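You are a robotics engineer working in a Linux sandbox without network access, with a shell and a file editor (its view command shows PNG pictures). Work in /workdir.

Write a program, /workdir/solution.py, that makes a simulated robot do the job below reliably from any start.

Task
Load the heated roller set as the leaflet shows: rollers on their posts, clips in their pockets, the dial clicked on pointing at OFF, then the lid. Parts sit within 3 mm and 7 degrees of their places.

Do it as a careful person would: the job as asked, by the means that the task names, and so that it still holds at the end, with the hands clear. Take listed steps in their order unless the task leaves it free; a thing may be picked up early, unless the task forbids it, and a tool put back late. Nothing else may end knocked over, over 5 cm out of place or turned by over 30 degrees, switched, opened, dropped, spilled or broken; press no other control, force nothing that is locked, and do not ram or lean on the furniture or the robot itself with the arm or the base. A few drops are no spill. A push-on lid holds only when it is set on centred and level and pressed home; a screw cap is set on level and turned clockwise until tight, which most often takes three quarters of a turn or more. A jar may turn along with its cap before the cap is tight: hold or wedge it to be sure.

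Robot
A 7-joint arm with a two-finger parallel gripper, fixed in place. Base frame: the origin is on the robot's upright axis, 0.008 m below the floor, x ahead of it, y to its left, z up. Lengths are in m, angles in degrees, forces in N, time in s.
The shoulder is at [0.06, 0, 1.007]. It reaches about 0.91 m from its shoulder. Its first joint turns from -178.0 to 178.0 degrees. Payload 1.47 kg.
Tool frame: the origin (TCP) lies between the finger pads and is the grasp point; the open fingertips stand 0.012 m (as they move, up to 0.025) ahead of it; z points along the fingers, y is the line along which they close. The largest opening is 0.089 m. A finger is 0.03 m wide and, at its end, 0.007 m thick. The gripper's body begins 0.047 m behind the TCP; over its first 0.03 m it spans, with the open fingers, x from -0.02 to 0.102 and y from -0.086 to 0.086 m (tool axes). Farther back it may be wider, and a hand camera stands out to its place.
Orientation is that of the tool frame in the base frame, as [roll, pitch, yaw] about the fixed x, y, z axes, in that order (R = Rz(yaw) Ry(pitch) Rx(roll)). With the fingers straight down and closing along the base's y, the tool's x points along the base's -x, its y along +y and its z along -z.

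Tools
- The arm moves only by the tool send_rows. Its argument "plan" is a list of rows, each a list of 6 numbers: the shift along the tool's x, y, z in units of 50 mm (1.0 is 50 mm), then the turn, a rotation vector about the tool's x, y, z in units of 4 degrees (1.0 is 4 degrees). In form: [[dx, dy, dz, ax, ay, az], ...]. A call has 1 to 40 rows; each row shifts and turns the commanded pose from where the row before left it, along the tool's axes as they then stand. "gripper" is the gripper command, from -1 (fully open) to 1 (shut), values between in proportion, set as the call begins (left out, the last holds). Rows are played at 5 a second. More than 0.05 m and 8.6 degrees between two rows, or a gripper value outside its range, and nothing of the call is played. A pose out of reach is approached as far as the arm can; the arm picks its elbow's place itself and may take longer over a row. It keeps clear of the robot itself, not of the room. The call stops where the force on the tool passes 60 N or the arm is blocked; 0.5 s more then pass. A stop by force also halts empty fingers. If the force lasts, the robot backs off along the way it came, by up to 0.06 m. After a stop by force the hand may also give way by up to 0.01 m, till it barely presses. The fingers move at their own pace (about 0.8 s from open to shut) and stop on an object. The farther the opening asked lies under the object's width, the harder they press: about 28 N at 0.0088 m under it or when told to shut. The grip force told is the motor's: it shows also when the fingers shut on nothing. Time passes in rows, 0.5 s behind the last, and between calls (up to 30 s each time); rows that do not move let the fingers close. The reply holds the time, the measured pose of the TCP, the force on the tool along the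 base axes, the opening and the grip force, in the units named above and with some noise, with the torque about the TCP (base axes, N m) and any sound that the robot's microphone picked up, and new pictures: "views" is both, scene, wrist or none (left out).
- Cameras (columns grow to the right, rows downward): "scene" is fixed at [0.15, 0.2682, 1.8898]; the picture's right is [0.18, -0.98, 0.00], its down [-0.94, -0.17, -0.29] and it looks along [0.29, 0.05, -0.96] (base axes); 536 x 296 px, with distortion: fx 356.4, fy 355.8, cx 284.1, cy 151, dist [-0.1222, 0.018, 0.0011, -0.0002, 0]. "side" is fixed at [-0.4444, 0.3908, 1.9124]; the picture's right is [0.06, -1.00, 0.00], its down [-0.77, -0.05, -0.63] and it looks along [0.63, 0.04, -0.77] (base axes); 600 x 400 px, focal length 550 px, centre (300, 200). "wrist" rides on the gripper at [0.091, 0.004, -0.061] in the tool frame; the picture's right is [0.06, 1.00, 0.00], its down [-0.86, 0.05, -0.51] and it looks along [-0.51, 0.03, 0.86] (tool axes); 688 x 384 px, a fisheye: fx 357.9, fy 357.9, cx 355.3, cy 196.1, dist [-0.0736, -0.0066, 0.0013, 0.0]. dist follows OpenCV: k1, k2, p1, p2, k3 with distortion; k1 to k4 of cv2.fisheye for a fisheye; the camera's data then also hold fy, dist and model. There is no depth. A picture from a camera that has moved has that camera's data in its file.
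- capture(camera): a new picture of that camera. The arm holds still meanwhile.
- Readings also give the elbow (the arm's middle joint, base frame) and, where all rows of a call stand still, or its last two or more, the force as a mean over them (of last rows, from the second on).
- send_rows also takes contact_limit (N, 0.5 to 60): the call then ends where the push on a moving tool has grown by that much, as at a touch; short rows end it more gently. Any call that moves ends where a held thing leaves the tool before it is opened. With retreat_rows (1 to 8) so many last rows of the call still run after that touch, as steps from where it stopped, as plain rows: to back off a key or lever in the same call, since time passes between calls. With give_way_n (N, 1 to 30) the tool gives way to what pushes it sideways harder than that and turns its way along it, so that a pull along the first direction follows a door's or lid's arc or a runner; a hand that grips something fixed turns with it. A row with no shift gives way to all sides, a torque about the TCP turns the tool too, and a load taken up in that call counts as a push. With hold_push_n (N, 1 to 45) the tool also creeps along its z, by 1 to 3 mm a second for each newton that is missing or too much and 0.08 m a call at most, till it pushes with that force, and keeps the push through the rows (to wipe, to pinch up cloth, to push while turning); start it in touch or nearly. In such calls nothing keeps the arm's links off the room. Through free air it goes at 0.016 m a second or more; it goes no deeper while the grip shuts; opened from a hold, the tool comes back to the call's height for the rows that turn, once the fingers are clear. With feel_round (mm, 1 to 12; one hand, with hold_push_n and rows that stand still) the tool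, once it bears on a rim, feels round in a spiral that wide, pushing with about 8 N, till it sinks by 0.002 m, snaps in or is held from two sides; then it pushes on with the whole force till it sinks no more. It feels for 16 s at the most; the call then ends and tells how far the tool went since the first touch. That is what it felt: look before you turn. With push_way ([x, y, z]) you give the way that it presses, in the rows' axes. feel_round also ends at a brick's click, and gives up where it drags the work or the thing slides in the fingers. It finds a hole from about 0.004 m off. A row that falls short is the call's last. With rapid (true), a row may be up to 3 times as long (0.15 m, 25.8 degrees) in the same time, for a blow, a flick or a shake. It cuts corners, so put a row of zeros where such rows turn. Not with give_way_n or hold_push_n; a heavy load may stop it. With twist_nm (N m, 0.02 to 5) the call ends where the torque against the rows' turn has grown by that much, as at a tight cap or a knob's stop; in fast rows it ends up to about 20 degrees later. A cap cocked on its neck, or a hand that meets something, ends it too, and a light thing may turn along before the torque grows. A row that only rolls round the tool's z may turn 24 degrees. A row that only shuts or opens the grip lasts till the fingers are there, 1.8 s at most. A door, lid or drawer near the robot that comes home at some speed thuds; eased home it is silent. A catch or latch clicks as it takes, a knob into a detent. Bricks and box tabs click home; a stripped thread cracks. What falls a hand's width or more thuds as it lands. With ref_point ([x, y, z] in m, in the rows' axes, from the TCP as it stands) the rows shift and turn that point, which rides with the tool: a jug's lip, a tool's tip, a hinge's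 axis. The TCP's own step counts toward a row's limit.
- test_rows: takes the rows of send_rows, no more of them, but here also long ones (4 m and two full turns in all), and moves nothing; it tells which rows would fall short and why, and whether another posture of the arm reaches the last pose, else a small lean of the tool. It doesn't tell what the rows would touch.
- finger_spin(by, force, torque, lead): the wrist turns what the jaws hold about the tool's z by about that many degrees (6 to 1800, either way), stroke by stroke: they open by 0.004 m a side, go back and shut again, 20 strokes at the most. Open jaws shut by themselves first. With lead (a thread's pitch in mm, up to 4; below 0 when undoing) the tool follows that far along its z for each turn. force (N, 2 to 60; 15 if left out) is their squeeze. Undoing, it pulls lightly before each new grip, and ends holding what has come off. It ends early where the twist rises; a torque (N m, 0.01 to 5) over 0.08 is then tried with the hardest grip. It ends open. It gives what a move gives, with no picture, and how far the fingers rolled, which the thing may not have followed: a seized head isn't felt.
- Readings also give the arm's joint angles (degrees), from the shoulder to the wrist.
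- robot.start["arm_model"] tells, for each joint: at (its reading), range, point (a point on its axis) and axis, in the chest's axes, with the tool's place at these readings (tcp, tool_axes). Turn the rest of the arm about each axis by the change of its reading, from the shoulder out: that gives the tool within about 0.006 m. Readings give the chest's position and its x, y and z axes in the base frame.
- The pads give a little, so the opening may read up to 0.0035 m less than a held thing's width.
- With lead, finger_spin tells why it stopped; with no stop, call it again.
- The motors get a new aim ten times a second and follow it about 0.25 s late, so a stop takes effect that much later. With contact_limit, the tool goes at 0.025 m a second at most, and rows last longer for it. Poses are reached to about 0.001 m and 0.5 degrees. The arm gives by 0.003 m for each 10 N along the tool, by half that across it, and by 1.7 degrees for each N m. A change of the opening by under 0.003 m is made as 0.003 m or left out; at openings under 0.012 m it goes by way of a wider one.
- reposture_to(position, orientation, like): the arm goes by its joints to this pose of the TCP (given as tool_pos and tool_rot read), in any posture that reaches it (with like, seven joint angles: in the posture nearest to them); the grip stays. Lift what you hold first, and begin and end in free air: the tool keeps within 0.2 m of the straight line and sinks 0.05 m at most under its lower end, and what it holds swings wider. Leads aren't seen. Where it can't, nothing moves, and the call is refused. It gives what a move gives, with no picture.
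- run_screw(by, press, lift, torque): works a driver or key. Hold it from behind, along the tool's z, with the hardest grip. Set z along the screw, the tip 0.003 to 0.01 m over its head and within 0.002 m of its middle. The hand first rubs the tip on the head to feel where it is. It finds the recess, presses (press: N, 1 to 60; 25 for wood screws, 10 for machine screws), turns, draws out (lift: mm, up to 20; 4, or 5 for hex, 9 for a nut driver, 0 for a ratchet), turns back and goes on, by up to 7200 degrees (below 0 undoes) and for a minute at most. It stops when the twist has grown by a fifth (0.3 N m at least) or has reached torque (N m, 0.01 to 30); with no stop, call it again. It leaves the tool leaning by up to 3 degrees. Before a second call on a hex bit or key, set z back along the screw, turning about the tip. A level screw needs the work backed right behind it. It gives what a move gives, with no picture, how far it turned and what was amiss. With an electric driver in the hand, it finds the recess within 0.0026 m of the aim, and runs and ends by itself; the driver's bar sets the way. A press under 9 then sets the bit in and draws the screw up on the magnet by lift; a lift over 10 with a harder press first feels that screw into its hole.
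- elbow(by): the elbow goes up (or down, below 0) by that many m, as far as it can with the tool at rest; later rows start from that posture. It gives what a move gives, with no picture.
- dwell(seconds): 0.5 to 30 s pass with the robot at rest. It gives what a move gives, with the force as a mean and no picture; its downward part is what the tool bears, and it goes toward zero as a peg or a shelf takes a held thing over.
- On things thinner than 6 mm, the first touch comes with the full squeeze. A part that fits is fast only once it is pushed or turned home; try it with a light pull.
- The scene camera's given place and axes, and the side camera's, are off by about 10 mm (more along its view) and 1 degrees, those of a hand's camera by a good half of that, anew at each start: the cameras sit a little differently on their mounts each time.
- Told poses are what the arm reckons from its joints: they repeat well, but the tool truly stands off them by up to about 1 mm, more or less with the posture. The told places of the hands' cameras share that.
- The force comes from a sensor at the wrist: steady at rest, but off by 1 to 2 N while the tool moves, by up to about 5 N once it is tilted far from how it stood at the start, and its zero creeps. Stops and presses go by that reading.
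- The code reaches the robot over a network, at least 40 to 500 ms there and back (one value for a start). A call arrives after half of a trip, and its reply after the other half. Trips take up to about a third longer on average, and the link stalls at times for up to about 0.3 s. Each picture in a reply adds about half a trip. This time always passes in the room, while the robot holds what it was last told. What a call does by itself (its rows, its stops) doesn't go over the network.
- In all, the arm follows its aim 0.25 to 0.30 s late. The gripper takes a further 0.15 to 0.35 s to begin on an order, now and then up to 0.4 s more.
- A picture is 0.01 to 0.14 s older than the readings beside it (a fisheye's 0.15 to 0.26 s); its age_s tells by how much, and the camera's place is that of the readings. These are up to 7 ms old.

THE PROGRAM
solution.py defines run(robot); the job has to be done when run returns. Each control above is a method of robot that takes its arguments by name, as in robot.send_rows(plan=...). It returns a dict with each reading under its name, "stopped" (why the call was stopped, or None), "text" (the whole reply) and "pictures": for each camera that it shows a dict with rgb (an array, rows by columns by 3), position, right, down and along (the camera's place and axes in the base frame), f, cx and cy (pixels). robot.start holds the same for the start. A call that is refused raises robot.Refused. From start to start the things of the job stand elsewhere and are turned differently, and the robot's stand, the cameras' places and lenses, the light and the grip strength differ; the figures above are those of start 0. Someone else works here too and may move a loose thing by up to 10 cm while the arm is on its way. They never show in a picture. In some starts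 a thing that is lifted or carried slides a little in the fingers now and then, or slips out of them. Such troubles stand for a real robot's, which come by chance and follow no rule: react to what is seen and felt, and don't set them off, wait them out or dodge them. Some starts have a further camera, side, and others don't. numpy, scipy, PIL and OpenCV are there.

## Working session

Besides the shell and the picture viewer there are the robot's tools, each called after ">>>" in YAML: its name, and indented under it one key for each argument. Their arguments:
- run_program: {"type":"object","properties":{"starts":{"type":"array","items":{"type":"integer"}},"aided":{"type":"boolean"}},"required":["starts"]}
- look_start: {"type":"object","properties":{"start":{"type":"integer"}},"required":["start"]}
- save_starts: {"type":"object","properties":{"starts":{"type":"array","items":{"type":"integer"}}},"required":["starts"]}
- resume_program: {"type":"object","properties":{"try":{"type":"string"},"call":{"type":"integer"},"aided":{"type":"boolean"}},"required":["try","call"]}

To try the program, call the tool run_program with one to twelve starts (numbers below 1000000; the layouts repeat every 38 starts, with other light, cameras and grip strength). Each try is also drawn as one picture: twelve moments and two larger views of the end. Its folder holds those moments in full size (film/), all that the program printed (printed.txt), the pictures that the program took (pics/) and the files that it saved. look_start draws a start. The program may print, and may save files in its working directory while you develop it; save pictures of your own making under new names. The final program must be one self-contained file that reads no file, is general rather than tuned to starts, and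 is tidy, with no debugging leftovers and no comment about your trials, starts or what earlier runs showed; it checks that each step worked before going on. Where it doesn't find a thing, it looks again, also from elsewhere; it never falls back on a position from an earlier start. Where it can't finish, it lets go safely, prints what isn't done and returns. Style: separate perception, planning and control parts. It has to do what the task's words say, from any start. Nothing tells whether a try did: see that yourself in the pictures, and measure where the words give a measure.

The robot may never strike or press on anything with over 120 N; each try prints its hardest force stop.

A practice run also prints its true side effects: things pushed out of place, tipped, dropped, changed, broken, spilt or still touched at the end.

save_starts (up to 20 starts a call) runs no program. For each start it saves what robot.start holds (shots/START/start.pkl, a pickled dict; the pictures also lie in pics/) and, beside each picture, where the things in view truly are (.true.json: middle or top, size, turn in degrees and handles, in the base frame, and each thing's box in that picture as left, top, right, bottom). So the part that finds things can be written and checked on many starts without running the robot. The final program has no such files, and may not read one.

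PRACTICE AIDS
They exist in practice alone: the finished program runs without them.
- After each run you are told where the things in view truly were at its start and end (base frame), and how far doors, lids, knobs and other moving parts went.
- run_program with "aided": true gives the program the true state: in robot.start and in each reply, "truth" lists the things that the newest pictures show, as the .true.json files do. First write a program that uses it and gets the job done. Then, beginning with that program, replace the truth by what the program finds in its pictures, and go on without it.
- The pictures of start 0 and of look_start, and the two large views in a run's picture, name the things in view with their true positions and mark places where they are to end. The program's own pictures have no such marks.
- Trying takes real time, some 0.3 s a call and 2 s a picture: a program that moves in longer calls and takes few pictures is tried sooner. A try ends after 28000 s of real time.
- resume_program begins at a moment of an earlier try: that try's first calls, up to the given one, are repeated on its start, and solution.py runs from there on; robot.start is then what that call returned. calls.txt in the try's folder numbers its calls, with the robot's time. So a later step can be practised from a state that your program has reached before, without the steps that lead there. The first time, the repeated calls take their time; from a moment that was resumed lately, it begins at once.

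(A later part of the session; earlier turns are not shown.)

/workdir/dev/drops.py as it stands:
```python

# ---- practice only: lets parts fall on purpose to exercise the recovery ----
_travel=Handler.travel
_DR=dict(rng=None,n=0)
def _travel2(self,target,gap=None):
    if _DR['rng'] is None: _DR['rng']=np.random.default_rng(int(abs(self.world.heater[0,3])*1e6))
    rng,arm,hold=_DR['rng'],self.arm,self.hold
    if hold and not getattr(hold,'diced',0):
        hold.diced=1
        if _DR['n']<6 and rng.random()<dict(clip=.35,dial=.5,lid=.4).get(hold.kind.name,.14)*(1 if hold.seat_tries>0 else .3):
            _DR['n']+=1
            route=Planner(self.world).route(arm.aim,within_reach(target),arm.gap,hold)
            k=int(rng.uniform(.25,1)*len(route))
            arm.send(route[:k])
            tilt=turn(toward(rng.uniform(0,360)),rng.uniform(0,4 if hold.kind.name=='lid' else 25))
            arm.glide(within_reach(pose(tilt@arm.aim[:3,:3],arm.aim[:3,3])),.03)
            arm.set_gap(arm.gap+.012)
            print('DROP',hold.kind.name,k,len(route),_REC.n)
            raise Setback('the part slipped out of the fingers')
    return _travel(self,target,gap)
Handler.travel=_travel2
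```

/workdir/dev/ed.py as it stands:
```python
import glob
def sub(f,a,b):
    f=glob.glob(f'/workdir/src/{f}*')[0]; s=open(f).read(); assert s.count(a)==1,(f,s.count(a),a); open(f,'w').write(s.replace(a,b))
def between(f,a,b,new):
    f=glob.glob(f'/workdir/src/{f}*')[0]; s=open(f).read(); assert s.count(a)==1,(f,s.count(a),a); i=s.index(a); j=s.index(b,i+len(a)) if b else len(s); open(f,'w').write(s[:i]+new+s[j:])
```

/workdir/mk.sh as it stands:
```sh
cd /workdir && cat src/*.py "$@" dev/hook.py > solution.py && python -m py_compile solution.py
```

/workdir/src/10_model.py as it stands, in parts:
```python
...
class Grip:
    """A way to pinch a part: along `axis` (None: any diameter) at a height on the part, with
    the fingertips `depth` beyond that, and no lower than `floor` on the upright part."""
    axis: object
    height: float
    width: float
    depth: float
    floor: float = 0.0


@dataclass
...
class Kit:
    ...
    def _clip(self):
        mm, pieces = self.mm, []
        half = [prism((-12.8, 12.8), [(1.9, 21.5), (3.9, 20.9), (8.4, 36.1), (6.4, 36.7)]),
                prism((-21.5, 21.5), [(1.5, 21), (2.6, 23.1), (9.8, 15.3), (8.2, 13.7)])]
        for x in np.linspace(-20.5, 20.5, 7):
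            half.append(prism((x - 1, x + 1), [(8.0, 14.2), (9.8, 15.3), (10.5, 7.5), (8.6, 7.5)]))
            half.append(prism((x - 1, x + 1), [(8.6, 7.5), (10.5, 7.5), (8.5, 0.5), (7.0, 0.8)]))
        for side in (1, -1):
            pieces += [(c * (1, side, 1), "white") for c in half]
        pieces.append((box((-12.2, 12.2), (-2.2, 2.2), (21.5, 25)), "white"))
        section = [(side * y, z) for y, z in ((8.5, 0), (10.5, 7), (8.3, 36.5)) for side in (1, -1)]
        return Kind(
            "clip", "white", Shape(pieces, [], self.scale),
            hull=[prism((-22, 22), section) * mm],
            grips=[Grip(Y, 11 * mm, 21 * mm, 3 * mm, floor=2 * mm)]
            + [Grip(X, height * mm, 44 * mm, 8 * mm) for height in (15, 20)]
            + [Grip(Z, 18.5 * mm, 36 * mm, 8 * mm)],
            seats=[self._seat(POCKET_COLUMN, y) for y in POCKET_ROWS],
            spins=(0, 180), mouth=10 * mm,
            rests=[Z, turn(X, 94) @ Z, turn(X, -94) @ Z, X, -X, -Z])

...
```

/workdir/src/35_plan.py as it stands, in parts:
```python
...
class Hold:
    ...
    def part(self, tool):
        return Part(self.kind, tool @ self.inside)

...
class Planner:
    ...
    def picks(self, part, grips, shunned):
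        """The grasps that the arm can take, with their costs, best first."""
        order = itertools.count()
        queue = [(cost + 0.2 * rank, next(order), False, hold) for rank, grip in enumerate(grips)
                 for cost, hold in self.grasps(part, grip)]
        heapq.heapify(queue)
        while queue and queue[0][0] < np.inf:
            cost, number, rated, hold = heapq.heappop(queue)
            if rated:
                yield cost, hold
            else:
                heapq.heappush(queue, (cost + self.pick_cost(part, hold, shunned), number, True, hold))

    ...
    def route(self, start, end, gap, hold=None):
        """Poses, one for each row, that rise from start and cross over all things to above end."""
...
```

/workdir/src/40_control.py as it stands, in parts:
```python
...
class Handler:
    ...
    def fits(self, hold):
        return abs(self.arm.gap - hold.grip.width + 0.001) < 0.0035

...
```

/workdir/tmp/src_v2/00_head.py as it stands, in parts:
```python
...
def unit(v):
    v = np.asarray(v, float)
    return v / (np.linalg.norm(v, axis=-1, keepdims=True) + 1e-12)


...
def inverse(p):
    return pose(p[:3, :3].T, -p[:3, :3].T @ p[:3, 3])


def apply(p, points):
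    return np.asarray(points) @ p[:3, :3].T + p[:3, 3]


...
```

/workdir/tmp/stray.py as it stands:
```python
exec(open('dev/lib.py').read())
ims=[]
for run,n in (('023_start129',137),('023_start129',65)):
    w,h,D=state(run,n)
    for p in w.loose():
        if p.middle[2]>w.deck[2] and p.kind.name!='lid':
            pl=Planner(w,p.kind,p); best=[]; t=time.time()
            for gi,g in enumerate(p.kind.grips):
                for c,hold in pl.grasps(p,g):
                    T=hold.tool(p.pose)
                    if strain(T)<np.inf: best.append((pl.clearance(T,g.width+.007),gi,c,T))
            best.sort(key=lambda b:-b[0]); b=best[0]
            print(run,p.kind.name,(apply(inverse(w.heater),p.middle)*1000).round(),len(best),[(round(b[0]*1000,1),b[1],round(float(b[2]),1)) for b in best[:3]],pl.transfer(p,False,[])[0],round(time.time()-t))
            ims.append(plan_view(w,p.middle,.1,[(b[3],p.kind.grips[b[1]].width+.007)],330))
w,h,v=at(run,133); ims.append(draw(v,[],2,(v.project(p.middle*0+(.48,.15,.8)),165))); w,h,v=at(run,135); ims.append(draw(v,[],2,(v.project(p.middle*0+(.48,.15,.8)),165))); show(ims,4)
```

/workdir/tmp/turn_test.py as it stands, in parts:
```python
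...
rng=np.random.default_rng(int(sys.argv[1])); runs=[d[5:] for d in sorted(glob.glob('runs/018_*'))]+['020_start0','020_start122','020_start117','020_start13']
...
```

View /workdir/tmp/a.png

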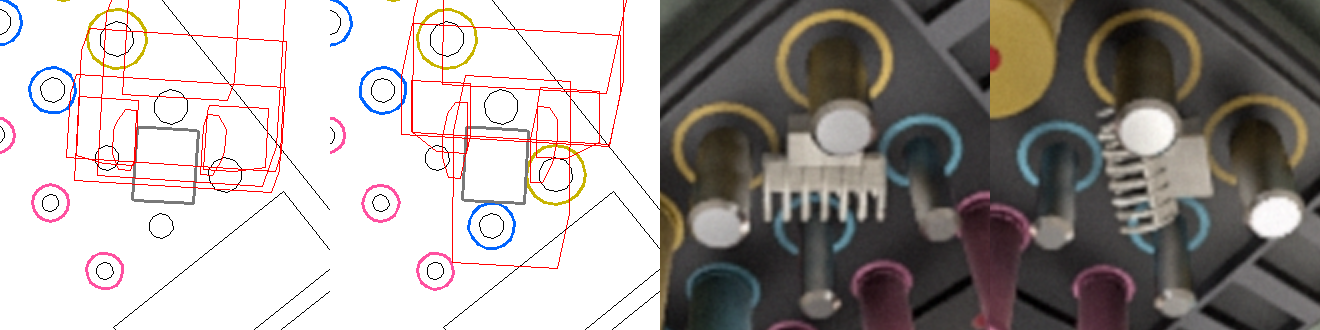

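```bash
cd /workdir && python - <<'E'
exec(open('dev/ed.py').read())
sub('10','''    the fingertips `depth` beyond that, and no lower than `floor` on the upright part."""''','''    the fingertips `depth` beyond that, and no lower than `floor` on the upright part. The
    fingers may close by `give` under its width, where the part turns between them."""''')
sub('10','''    floor: float = 0.0
''','''    floor: float = 0.0
    give: float = 0.0
''')
sub('10','''            + [Grip(Z, 18.5 * mm, 36 * mm, 8 * mm)],''','''            + [Grip(Z, 18.5 * mm, 36 * mm, 8 * mm)]
            + [Grip(unit(Z + side), 14 * mm, 50 * mm, 8 * mm, give=15 * mm) for side in (X, -X)],''')
sub('40','''        return abs(self.arm.gap - hold.grip.width + 0.001) < 0.0035''','''        return -0.0045 - hold.grip.give < self.arm.gap - hold.grip.width < 0.0025''')
sub('35','''        queue = [(cost + 0.2 * rank, next(order)''','''        queue = [(cost + 0.2 * rank + 200 * grip.give, next(order)''')
s=open('dev/drops.py').read()
s=s.replace("k=int(rng.uniform(.25,1)*len(route))","""k=int(rng.uniform(5,14)) if hold.kind.name!='lid' else int(rng.uniform(5,20))
            while k>5 and hold.kind.name!='lid' and rng.random()<.97 and (np.abs(apply(inverse(self.world.heater),route[:k][-1][:3,3])[:2])<(.16,.12)).all(): k-=1""").replace("else 25","else 15").replace("dict(clip=.35,dial=.5,lid=.4).get(hold.kind.name,.14)","dict(clip=.3,dial=.7,lid=.6).get(hold.kind.name,.1)").replace("else .3)","else .1)")
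open('dev/drops.py','w').write(s)
E
python tmp/stray.py | sed 's/np.float64//g'; python tmp/turn_test.py 1 clip 2; sh mk.sh dev/drops.py
```

```text
023_start129 clip [22. 41. 57.] 760 [((-0.1), 4, 1.6), ((-0.1), 4, 1.6), ((-1.2), 5, 0.8)] inf 5
023_start129 clip [22. 41. 56.] 780 [((-3.1), 4, 0.8), ((-3.1), 4, 0.8), ((-4.1), 4, 0.1)] inf 6
018_start80 clip up=[ 0. -1. -0.] r=0.53 room=100: [ g2 -30>64 z1 f2] [ g0 0>0 SEAT] 1s
018_start80 clip up=[1. 0. 0.] r=0.59 room=144: [ g0 -30>60 z1 f0] [ g0 0>0 SEAT] 1s
018_start80 clip up=[-0. -0. -1.] r=0.55 room=103: [ g0 -30>60 z0 f0] [ g0 -30>60 z1 f0] [ g0 0>0 SEAT] 2s
018_start89 clip up=[ 0. -1. -0.] r=0.64 room=58: [ g2 -30>64 z1 f3] [ g0 0>0 SEAT] 1s
018_start89 clip up=[1. 0. 0.] r=0.60 room=24: [ g0 -30>60 z1 f0] [ g0 0>0 SEAT] 1s
018_start89 clip up=[-0. -0. -1.] r=0.66 room=11: [ g0 50>-40 z0 f0] [ g0 -30>60 z1 f0] [ g0 0>0 SEAT] 2s
```

>>> run_program:
  starts: [133,134,135,136,137,139,140,141]

```text
start 133: the program crashed; ended at 3203 s after 1300 calls; force stops 0; side effects: none; picture: runs/024_start133/film.png
truly, at the start (base frame, m): roller heater middle [0.34, 0.357, 0.792], turned -20.0 degrees; large heated roller middle [0.114, 0.344, 0.778], turned -60.0 degrees; large heated roller middle [0.006, 0.41, 0.778], turned 28.0 degrees; large heated roller middle [0.365, 0.17, 0.778], turned 13.0 degrees; large heated roller middle [0.125, 0.4, 0.778], turned 64.0 degrees; medium heated roller middle [0.43, 0.115, 0.778], turned -155.0 degrees; medium heated roller middle [0.219, 0.542, 0.778], turned 70.0 degrees; medium heated roller middle [0.054, 0.457, 0.778], turned -21.0 degrees; medium heated roller middle [0.549, 0.398, 0.778], turned -75.0 degrees; small heated roller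 middle [0.487, 0.269, 0.778], turned -26.0 degrees; small heated roller middle [0.5, 0.074, 0.778], turned -22.0 degrees; small heated roller middle [0.113, 0.507, 0.778], turned -154.0 degrees; small heated roller middle [0.503, 0.178, 0.778], turned -5.0 degrees; white roller clip middle [-0.078, 0.458, 0.766], turned 62.0 degrees; white roller clip middle [0.108, 0.597, 0.766], turned -25.0 degrees; white roller clip middle [-0.058, 0.516, 0.766], turned 33.0 degrees
truly, at the end (base frame, m): roller heater middle [0.34, 0.357, 0.792], turned -20.0 degrees; large heated roller middle [0.405, 0.4, 0.821], turned -94.0 degrees; large heated roller middle [0.263, 0.452, 0.821], turned -5.0 degrees; large heated roller middle [0.357, 0.417, 0.821], turned -148.0 degrees; large heated roller middle [0.311, 0.434, 0.821], turned -158.0 degrees; medium heated roller middle [0.294, 0.389, 0.821], turned -128.0 degrees; medium heated roller middle [0.341, 0.372, 0.821], turned 49.0 degrees; medium heated roller middle [0.389, 0.354, 0.821], turned -56.0 degrees; medium heated roller middle [0.246, 0.407, 0.821], turned -49.0 degrees; small heated roller middle [0.28, 0.35, 0.821], turned 43.0 degrees; small heated roller middle [0.327, 0.333, 0.821], turned 17.0 degrees; small heated roller middle [0.232, 0.368, 0.821], turned -174.0 degrees; small heated roller middle [0.374, 0.316, 0.821], turned 17.0 degrees; white roller clip middle [0.447, 0.355, 0.808], turned -20.0 degrees; white roller clip middle [0.424, 0.295, 0.808], turned 160.0 degrees; white roller clip middle [0.435, 0.325, 0.808], turned -20.0 degrees
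Setback: no lid part was found that the hand can take
Traceback (most recent call last):
SystemError: dev call cap
 cpu 159
Traceback (most recent call last):
  File "solution.py", line 2378, in run
    try: _run(_REC)
         ~~~~^^^^^^
  File "solution.py", line 2322, in run
    job.work()
    ~~~~~~~~^^
  File "solution.py", line 2298, in work
    self.step()
    ~~~~~~~~~^^
  File "solution.py", line 2408, in _step2
    print(f' step s{_REC.n:04d} cpu={_time.process_time():.0f}',self.due()); return _step(self)
                                                                                    ~~~~~^^^^^^
  File "solution.py", line 2282, in step
    self.scout.verify()
    ~~~~~~~~~~~~~~~~~^^
  File "solution.py", line 2219, in verify
    for view in self.close_views(np.mean([part.middle for part in unsure], axis=0)):
                ~~~~~~~~~~~~~~~~^^^^^^^^^^^^^^^^^^^^^^^^^^^^^^^^^^^^^^^^^^^^^^^^^^^
  File "solution.py", line 2143, in close_views
    yield self.handler.look()
          ~~~~~~~~~~~~~~~~~^^
  File "solution.py", line 2403, in _look2
    v=_look(self); _pk.dump(_state(self),open(f'w{_REC.n:04d}.pkl','wb')); return v
  File "solution.py", line 1908, in look
    return self.world.view(self.arm.picture(), self.arm.pose, self.arm.gap)
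                           ~~~~~~~~~~~~~~~~^^
  File "solution.py", line 1828, in picture
    return self.robot.capture(camera="wrist")["pictures"]["wrist"]
           ~~~~~~~~~~~~~~~~~~^^^^^^^^^^^^^^^^
  File "solution.py", line 2356, in call
    if s.n>1300: raise SystemError('dev call cap')
                 ^^^^^^^^^^^^^^^^^^^^^^^^^^^^^^^^^
SystemError: dev call cap

start 134: the program ran to its end; ended at 1111 s after 517 calls; force stops 0; side effects: none; picture: runs/024_start134/film.png
truly, at the start (base frame, m): roller heater middle [0.444, 0.21, 0.787], turned -57.0 degrees; large heated roller middle [0.597, -0.024, 0.773], turned -128.0 degrees; large heated roller middle [0.173, 0.28, 0.773], turned -72.0 degrees; large heated roller middle [0.528, -0.063, 0.773], turned 159.0 degrees; large heated roller middle [0.644, 0.004, 0.773], turned -16.0 degrees; medium heated roller middle [0.243, 0.197, 0.773], turned -70.0 degrees; medium heated roller middle [0.553, 0.019, 0.773], turned 33.0 degrees; medium heated roller middle [0.18, 0.367, 0.773], turned 85.0 degrees; medium heated roller middle [0.74, 0.071, 0.773], turned 94.0 degrees; small heated roller middle [0.364, 0.395, 0.773], turned 131.0 degrees; small heated roller middle [0.242, 0.304, 0.773], turned 21.0 degrees; small heated roller middle [0.336, 0.363, 0.773], turned -151.0 degrees; small heated roller middle [0.603, 0.074, 0.773], turned 104.0 degrees; white roller clip middle [0.088, 0.366, 0.76], turned -83.0 degrees; white roller clip middle [0.141, 0.41, 0.76], turned -53.0 degrees; white roller clip middle [0.226, 0.456, 0.76], turned 173.0 degrees
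truly, at the end (base frame, m): roller heater middle [0.444, 0.21, 0.787], turned -57.0 degrees; large heated roller middle [0.44, 0.339, 0.818], turned -103.0 degrees; large heated roller middle [0.469, 0.294, 0.818], turned -68.0 degrees; large heated roller middle [0.526, 0.205, 0.818], turned 161.0 degrees; large heated roller middle [0.497, 0.25, 0.818], turned 10.0 degrees; medium heated roller middle [0.455, 0.222, 0.818], turned -82.0 degrees; medium heated roller middle [0.484, 0.178, 0.818], turned 55.0 degrees; medium heated roller middle [0.427, 0.267, 0.818], turned 17.0 degrees; medium heated roller middle [0.398, 0.311, 0.818], turned 148.0 degrees; small heated roller middle [0.447, 0.154, 0.818], turned 103.0 degrees; small heated roller middle [0.39, 0.243, 0.818], turned -8.0 degrees; small heated roller middle [0.418, 0.198, 0.818], turned 136.0 degrees; small heated roller middle [0.361, 0.288, 0.818], turned 138.0 degrees; white roller clip middle [0.563, 0.16, 0.805], turned -57.0 degrees; white roller clip middle [0.533, 0.141, 0.805], turned 123.0 degrees; white roller clip middle [0.504, 0.124, 0.805], turned 123.0 degrees
DROP dial 5 33 460
Setback: the part slipped out of the fingers
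Done: the set is loaded and closed.
 cpu 39

start 135: the program ran to its end; ended at 1563 s after 697 calls; force stops 0; side effects: none; picture: runs/024_start135/film.png
truly, at the start (base frame, m): roller heater middle [0.317, 0.436, 0.792], turned -43.0 degrees; large heated roller middle [0.002, 0.524, 0.778], turned -27.0 degrees; large heated roller middle [0.466, 0.169, 0.778], turned 124.0 degrees; large heated roller middle [0.474, 0.252, 0.778], turned 99.0 degrees; large heated roller middle [0.174, 0.653, 0.778], turned 91.0 degrees; medium heated roller middle [0.175, 0.546, 0.778], turned -39.0 degrees; medium heated roller middle [0.075, 0.483, 0.778], turned 163.0 degrees; medium heated roller middle [0.085, 0.539, 0.778], turned -17.0 degrees; medium heated roller middle [0.573, 0.316, 0.778], turned -89.0 degrees; small heated roller middle [0.518, 0.255, 0.778], turned -40.0 degrees; small heated roller middle [0.499, 0.095, 0.778], turned 40.0 degrees; small heated roller middle [0.559, 0.365, 0.778], turned -44.0 degrees; small heated roller middle [0.205, 0.319, 0.778], turned -175.0 degrees; white roller clip middle [-0.098, 0.538, 0.766], turned -111.0 degrees; white roller clip middle [-0.083, 0.604, 0.766], turned 58.0 degrees; white roller clip middle [-0.003, 0.596, 0.766], turned -24.0 degrees
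truly, at the end (base frame, m): roller heater middle [0.317, 0.436, 0.792], turned -43.0 degrees; large heated roller middle [0.394, 0.45, 0.821], turned -71.0 degrees; large heated roller middle [0.357, 0.484, 0.821], turned -159.0 degrees; large heated roller middle [0.321, 0.519, 0.821], turned 161.0 degrees; large heated roller middle [0.284, 0.554, 0.821], turned 78.0 degrees; medium heated roller middle [0.325, 0.45, 0.821], turned -30.0 degrees; medium heated roller middle [0.288, 0.485, 0.821], turned 137.0 degrees; medium heated roller middle [0.251, 0.519, 0.821], turned -32.0 degrees; medium heated roller middle [0.361, 0.416, 0.821], turned 137.0 degrees; small heated roller middle [0.296, 0.42, 0.821], turned -9.0 degrees; small heated roller middle [0.223, 0.489, 0.821], turned 95.0 degrees; small heated roller middle [0.26, 0.454, 0.821], turned -12.0 degrees; small heated roller middle [0.332, 0.385, 0.821], turned -173.0 degrees; white roller clip middle [0.392, 0.37, 0.809], turned -43.0 degrees; white roller clip middle [0.371, 0.347, 0.809], turned 137.0 degrees; white roller clip middle [0.415, 0.393, 0.809], turned -43.0 degrees
DROP dial 11 39 608
Setback: the part slipped out of the fingers
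Done: the set is loaded and closed.
 cpu 75

start 136: the program ran to its end; ended at 1043 s after 494 calls; force stops 0; side effects: hr clip0 on the floor; hr clip2 was dropped, not set down; picture: runs/024_start136/film.png
truly, at the start (base frame, m): roller heater middle [0.45, 0.224, 0.786], turned 56.0 degrees; large heated roller middle [0.302, 0.294, 0.772], turned 54.0 degrees; large heated roller middle [0.202, 0.311, 0.772], turned 38.0 degrees; large heated roller middle [0.584, -0.145, 0.772], turned 12.0 degrees; large heated roller middle [0.411, 0.449, 0.772], turned 21.0 degrees; medium heated roller middle [0.232, 0.358, 0.772], turned -90.0 degrees; medium heated roller middle [0.678, 0.002, 0.772], turned -172.0 degrees; medium heated roller middle [0.264, 0.403, 0.772], turned 160.0 degrees; medium heated roller middle [0.546, -0.067, 0.772], turned -42.0 degrees; small heated roller middle [0.587, 0.035, 0.772], turned 140.0 degrees; small heated roller middle [0.385, 0.396, 0.772], turned 28.0 degrees; small heated roller middle [0.431, 0.014, 0.772], turned 38.0 degrees; small heated roller middle [0.617, 0.089, 0.772], turned -179.0 degrees; white roller clip middle [0.159, 0.357, 0.76], turned 17.0 degrees; white roller clip middle [0.134, 0.414, 0.76], turned 58.0 degrees; white roller clip middle [0.208, 0.495, 0.76], turned -57.0 degrees
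truly, at the end (base frame, m): roller heater middle [0.45, 0.225, 0.786], turned 56.0 degrees; large heated roller middle [0.339, 0.174, 0.815], turned 32.0 degrees; large heated roller middle [0.369, 0.215, 0.815], turned 7.0 degrees; large heated roller middle [0.396, 0.257, 0.815], turned 67.0 degrees; large heated roller middle [0.425, 0.298, 0.815], turned 8.0 degrees; medium heated roller middle [0.464, 0.271, 0.815], turned -166.0 degrees; medium heated roller middle [0.379, 0.147, 0.815], turned -158.0 degrees; medium heated roller middle [0.436, 0.23, 0.815], turned 93.0 degrees; medium heated roller middle [0.407, 0.188, 0.815], turned -32.0 degrees; small heated roller middle [0.498, 0.247, 0.815], turned 53.0 degrees; small heated roller middle [0.442, 0.165, 0.815], turned -21.0 degrees; small heated roller middle [0.47, 0.206, 0.815], turned 34.0 degrees; small heated roller middle [0.414, 0.123, 0.815], turned 177.0 degrees; white roller clip middle [0.127, 0.34, 0.012], turned -96.0 degrees; white roller clip middle [0.478, 0.328, 0.802], turned 56.0 degrees; white roller clip middle [0.235, 0.462, 0.752], turned -151.0 degrees
Setback: a move stopped: the tool fell short
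Setback: a move stopped: the tool fell short
Not done: 2 x clip, 1 x dial, 1 x lid, the dial's click
 cpu 38

start 137: the program ran to its end; ended at 1377 s after 662 calls; force stops 0; side effects: none; picture: runs/024_start137/film.png
truly, at the start (base frame, m): roller heater middle [0.56, 0.333, 0.775], turned -141.0 degrees; large heated roller middle [0.703, 0.007, 0.762], turned 56.0 degrees; large heated roller middle [0.331, 0.444, 0.762], turned -52.0 degrees; large heated roller middle [0.434, 0.633, 0.762], turned -128.0 degrees; large heated roller middle [0.647, 0.18, 0.762], turned -49.0 degrees; medium heated roller middle [0.602, 0.082, 0.762], turned -60.0 degrees; medium heated roller middle [0.295, 0.403, 0.762], turned -172.0 degrees; medium heated roller middle [0.385, 0.411, 0.762], turned -71.0 degrees; medium heated roller middle [0.748, 0.305, 0.762], turned -27.0 degrees; small heated roller middle [0.695, 0.104, 0.762], turned 39.0 degrees; small heated roller middle [0.365, 0.341, 0.762], turned -21.0 degrees; small heated roller middle [0.583, 0.12, 0.762], turned 77.0 degrees; small heated roller middle [0.453, 0.468, 0.762], turned -99.0 degrees; white roller clip middle [0.204, 0.461, 0.749], turned -150.0 degrees; white roller clip middle [0.408, 0.501, 0.749], turned -42.0 degrees; white roller clip middle [0.452, 0.52, 0.749], turned -42.0 degrees
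truly, at the end (base frame, m): roller heater middle [0.56, 0.333, 0.775], turned -141.0 degrees; large heated roller middle [0.603, 0.286, 0.805], turned 79.0 degrees; large heated roller middle [0.643, 0.318, 0.805], turned -87.0 degrees; large heated roller middle [0.563, 0.254, 0.805], turned -162.0 degrees; large heated roller middle [1.166, 0.078, 0.749], turned 162.0 degrees; medium heated roller middle [0.602, 0.082, 0.762], turned -60.0 degrees; medium heated roller middle [0.295, 0.403, 0.762], turned -172.0 degrees; medium heated roller middle [0.385, 0.411, 0.762], turned -71.0 degrees; medium heated roller middle [0.757, 0.315, 0.762], turned -22.0 degrees; small heated roller middle [0.695, 0.104, 0.762], turned 39.0 degrees; small heated roller middle [0.365, 0.341, 0.762], turned -21.0 degrees; small heated roller middle [0.583, 0.12, 0.762], turned 77.0 degrees; small heated roller middle [0.453, 0.468, 0.762], turned -99.0 degrees; white roller clip middle [0.204, 0.461, 0.749], turned -150.0 degrees; white roller clip middle [0.408, 0.501, 0.749], turned -42.0 degrees; white roller clip middle [0.452, 0.52, 0.749], turned -42.0 degrees
Setback: no large part was found that the hand can take
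Setback: no large part was found that the hand can take
Not done: 1 x large, 4 x medium, 4 x small, 4 x clip, 1 x dial, 1 x lid, the dial's click
 cpu 79

start 139: the program ran to its end; ended at 1895 s after 866 calls; force stops 0; side effects: hr dial on the floor; picture: runs/024_start139/film.png
truly, at the start (base frame, m): roller heater middle [0.419, 0.242, 0.777], turned -28.0 degrees; large heated roller middle [0.578, -0.121, 0.763], turned -25.0 degrees; large heated roller middle [0.548, 0.097, 0.763], turned -34.0 degrees; large heated roller middle [0.515, 0.013, 0.763], turned 125.0 degrees; large heated roller middle [0.61, -0.028, 0.763], turned 95.0 degrees; medium heated roller middle [0.168, 0.416, 0.763], turned 49.0 degrees; medium heated roller middle [0.335, 0.444, 0.763], turned 98.0 degrees; medium heated roller middle [0.193, 0.349, 0.763], turned 81.0 degrees; medium heated roller middle [0.237, 0.273, 0.763], turned -142.0 degrees; small heated roller middle [0.713, 0.201, 0.763], turned 1.0 degrees; small heated roller middle [0.23, 0.312, 0.763], turned 101.0 degrees; small heated roller middle [0.283, 0.407, 0.763], turned 129.0 degrees; small heated roller middle [0.6, 0.081, 0.763], turned -93.0 degrees; white roller clip middle [0.05, 0.48, 0.75], turned -77.0 degrees; white roller clip middle [0.211, 0.482, 0.75], turned -30.0 degrees; white roller clip middle [0.167, 0.541, 0.75], turned -129.0 degrees
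truly, at the end (base frame, m): roller heater middle [0.419, 0.242, 0.777], turned -28.0 degrees; large heated roller middle [0.49, 0.276, 0.807], turned 16.0 degrees; large heated roller middle [0.445, 0.3, 0.807], turned -16.0 degrees; large heated roller middle [0.4, 0.324, 0.807], turned 135.0 degrees; large heated roller middle [0.354, 0.348, 0.807], turned 149.0 degrees; medium heated roller middle [0.377, 0.281, 0.807], turned 16.0 degrees; medium heated roller middle [0.422, 0.257, 0.807], turned 29.0 degrees; medium heated roller middle [0.468, 0.233, 0.807], turned 10.0 degrees; medium heated roller middle [0.332, 0.305, 0.807], turned 146.0 degrees; small heated roller middle [0.403, 0.219, 0.807], turned 20.0 degrees; small heated roller middle [0.357, 0.244, 0.807], turned 74.0 degrees; small heated roller middle [0.311, 0.267, 0.807], turned 130.0 degrees; small heated roller middle [0.448, 0.195, 0.807], turned -77.0 degrees; white roller clip middle [0.527, 0.226, 0.794], turned 152.0 degrees; white roller clip middle [0.542, 0.256, 0.794], turned 152.0 degrees; white roller clip middle [0.512, 0.197, 0.794], turned 152.0 degrees
Setback: no dial part was found that the hand can take
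Setback: no dial part was found that the hand can take
Not done: 1 x dial, 1 x lid, the dial's click
 cpu 160

start 140: the program crashed; ended at 3395 s after 1300 calls; force stops 0; side effects: none; picture: runs/024_start140/film.png
truly, at the start (base frame, m): roller heater middle [0.523, 0.296, 0.786], turned 140.0 degrees; large heated roller middle [0.544, 0.044, 0.772], turned -23.0 degrees; large heated roller middle [0.225, 0.388, 0.772], turned -47.0 degrees; large heated roller middle [0.706, 0.182, 0.772], turned -126.0 degrees; large heated roller middle [0.646, -0.067, 0.772], turned 37.0 degrees; medium heated roller middle [0.322, 0.472, 0.772], turned 1.0 degrees; medium heated roller middle [0.497, 0.485, 0.772], turned 154.0 degrees; medium heated roller middle [0.328, 0.337, 0.772], turned -179.0 degrees; medium heated roller middle [0.642, 0.053, 0.772], turned 122.0 degrees; small heated roller middle [0.58, -0.019, 0.772], turned -51.0 degrees; small heated roller middle [0.39, 0.404, 0.772], turned -161.0 degrees; small heated roller middle [0.461, 0.063, 0.772], turned -89.0 degrees; small heated roller middle [0.291, 0.431, 0.772], turned 143.0 degrees; white roller clip middle [0.249, 0.509, 0.759], turned -128.0 degrees; white roller clip middle [0.369, 0.549, 0.759], turned -155.0 degrees; white roller clip middle [0.308, 0.569, 0.759], turned 125.0 degrees
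truly, at the end (base frame, m): roller heater middle [0.523, 0.296, 0.786], turned 140.0 degrees; large heated roller middle [0.485, 0.245, 0.815], turned -18.0 degrees; large heated roller middle [0.524, 0.212, 0.815], turned -119.0 degrees; large heated roller middle [0.446, 0.277, 0.815], turned -105.0 degrees; large heated roller middle [0.563, 0.179, 0.815], turned 60.0 degrees; medium heated roller middle [0.515, 0.281, 0.815], turned -28.0 degrees; medium heated roller middle [0.554, 0.249, 0.815], turned 132.0 degrees; medium heated roller middle [0.477, 0.313, 0.815], turned 167.0 degrees; medium heated roller middle [0.594, 0.216, 0.816], turned 141.0 degrees; small heated roller middle [0.543, 0.314, 0.815], turned -17.0 degrees; small heated roller middle [0.621, 0.249, 0.816], turned 81.0 degrees; small heated roller middle [0.503, 0.346, 0.815], turned -54.0 degrees; small heated roller middle [0.582, 0.281, 0.815], turned 107.0 degrees; white roller clip middle [0.421, 0.332, 0.803], turned 140.0 degrees; white roller clip middle [0.442, 0.357, 0.803], turned 140.0 degrees; white roller clip middle [0.4, 0.307, 0.803], turned -40.0 degrees
Setback: no lid part was found that the hand can take
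Traceback (most recent call last):
SystemError: dev call cap
 cpu 107
Traceback (most recent call last):
  File "solution.py", line 2378, in run
    try: _run(_REC)
         ~~~~^^^^^^
  File "solution.py", line 2322, in run
    job.work()
    ~~~~~~~~^^
  File "solution.py", line 2298, in work
    self.step()
    ~~~~~~~~~^^
  File "solution.py", line 2408, in _step2
    print(f' step s{_REC.n:04d} cpu={_time.process_time():.0f}',self.due()); return _step(self)
                                                                                    ~~~~~^^^^^^
  File "solution.py", line 2276, in step
    self.recover()
    ~~~~~~~~~~~~^^
  File "solution.py", line 2249, in recover
    self.scout.search(self.trouble)
    ~~~~~~~~~~~~~~~~~^^^^^^^^^^^^^^
  File "solution.py", line 2211, in search
    self.inspect(spot, half)
    ~~~~~~~~~~~~^^^^^^^^^^^^
  File "solution.py", line 2412, in _inspect2
    print(' inspect',spot,half); return _inspect(self,spot,half)
                                        ~~~~~~~~^^^^^^^^^^^^^^^^
  File "solution.py", line 2189, in inspect
    views = list(self.close_views(spot))
  File "solution.py", line 2142, in close_views
    self.handler.travel(tool, FULL_GAP)
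    ~~~~~~~~~~~~~~~~~~~^^^^^^^^^^^^^^^^
  File "solution.py", line 2344, in _travel2
    return _travel(self,target,gap)
  File "solution.py", line 1915, in travel
    stopped = arm.send(route + [target] * 2 * arrives, gap)
  File "solution.py", line 1841, in send
    self.reading = self.robot.send_rows(plan=np.round(rows, 6).tolist(), **options)
                   ~~~~~~~~~~~~~~~~~~~~^^^^^^^^^^^^^^^^^^^^^^^^^^^^^^^^^^^^^^^^^^^^
  File "solution.py", line 2356, in call
    if s.n>1300: raise SystemError('dev call cap')
                 ^^^^^^^^^^^^^^^^^^^^^^^^^^^^^^^^^
SystemError: dev call cap

start 141: the program ran to its end; ended at 353 s after 185 calls; force stops 0; side effects: none; picture: runs/024_start141/film.png
truly, at the start (base frame, m): roller heater middle [0.517, 0.332, 0.775], turned 152.0 degrees; large heated roller middle [0.361, 0.436, 0.761], turned -29.0 degrees; large heated roller middle [0.451, 0.52, 0.761], turned -153.0 degrees; large heated roller middle [0.742, 0.19, 0.761], turned 155.0 degrees; large heated roller middle [0.702, 0.118, 0.761], turned -68.0 degrees; medium heated roller middle [0.523, 0.132, 0.761], turned 174.0 degrees; medium heated roller middle [0.25, 0.422, 0.761], turned 141.0 degrees; medium heated roller middle [0.304, 0.481, 0.761], turned -48.0 degrees; medium heated roller middle [0.318, 0.368, 0.761], turned 177.0 degrees; small heated roller middle [0.418, 0.6, 0.761], turned -37.0 degrees; small heated roller middle [0.6, 0.036, 0.761], turned -131.0 degrees; small heated roller middle [0.486, 0.162, 0.761], turned -22.0 degrees; small heated roller middle [0.833, 0.194, 0.761], turned 32.0 degrees; white roller clip middle [0.194, 0.429, 0.748], turned 9.0 degrees; white roller clip middle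 [0.155, 0.516, 0.748], turned 175.0 degrees; white roller clip middle [0.264, 0.555, 0.748], turned 88.0 degrees
truly, at the end (base frame, m): roller heater middle [0.517, 0.332, 0.775], turned 152.0 degrees; large heated roller middle [0.535, 0.25, 0.805], turned -77.0 degrees; large heated roller middle [0.445, 0.297, 0.805], turned 165.0 degrees; large heated roller middle [0.873, 0.415, 0.748], turned 139.0 degrees; large heated roller middle [0.581, 0.225, 0.805], turned -54.0 degrees; medium heated roller middle [0.523, 0.132, 0.761], turned 174.0 degrees; medium heated roller middle [0.25, 0.422, 0.761], turned 141.0 degrees; medium heated roller middle [0.304, 0.481, 0.761], turned -48.0 degrees; medium heated roller middle [0.318, 0.368, 0.761], turned 177.0 degrees; small heated roller middle [0.418, 0.6, 0.761], turned -37.0 degrees; small heated roller middle [0.6, 0.036, 0.761], turned -131.0 degrees; small heated roller middle [0.486, 0.162, 0.761], turned -22.0 degrees; small heated roller middle [0.833, 0.194, 0.761], turned 32.0 degrees; white roller clip middle [0.194, 0.429, 0.748], turned 9.0 degrees; white roller clip middle [0.155, 0.516, 0.748], turned 175.0 degrees; white roller clip middle [0.264, 0.555, 0.748], turned 88.0 degrees
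Setback: no large part was found that the hand can take
Setback: no large part was found that the hand can take
Not done: 1 x large, 4 x medium, 4 x small, 4 x clip, 1 x dial, 1 x lid, the dial's click
 cpu 36
```

```bash
cd /workdir && ls && wc -l src/* && cat mk.sh && cat tmp/k.sh && ls runs | tail -30
```

```text
__pycache__
dev
mk.sh
mkres.sh
pics
runs
shots
solution.py
src
start0
tmp
   110 src/00_head.py
   325 src/10_model.py
   424 src/20_perception.py
   527 src/25_world.py
    79 src/30_reach.py
   326 src/35_plan.py
   321 src/40_control.py
   211 src/50_job.py
  2323 total
cd /workdir && cat src/*.py "$@" dev/hook.py > solution.py && python -m py_compile solution.py
# short story of a run
grep -v '^   ' /workdir/runs/$1/log.txt | awk '/^  #/{n=$1} /^ (choose|inspect|locate|new)|^DROP|^Setback|^Not|^Done|REFUSED/{print n,$0}' | awk '/choose.*True/&&$4<4{c=c" "$3;next} /survey/{next} {if(c)print "   ok:"c; c=""; print}' | awk '/DROP|Setback|choose/{f=1} f' | sed 's/Setback: //; s/the //g; s/  */ /g' | grep -v 'part slipped' | head -${2:-40} | cut -c1-90
020_start0
020_start117
020_start119
020_start120
020_start121
020_start122
020_start123
020_start124
020_start125
020_start13
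020_start39
020_start51
021_start121
021_start125
021_start126
021_start128
021_start129
021_start130
021_start131
021_start132
022_start129
023_start129
024_start133
024_start134
024_start135
024_start136
024_start137
024_start139
024_start140
024_start141
```

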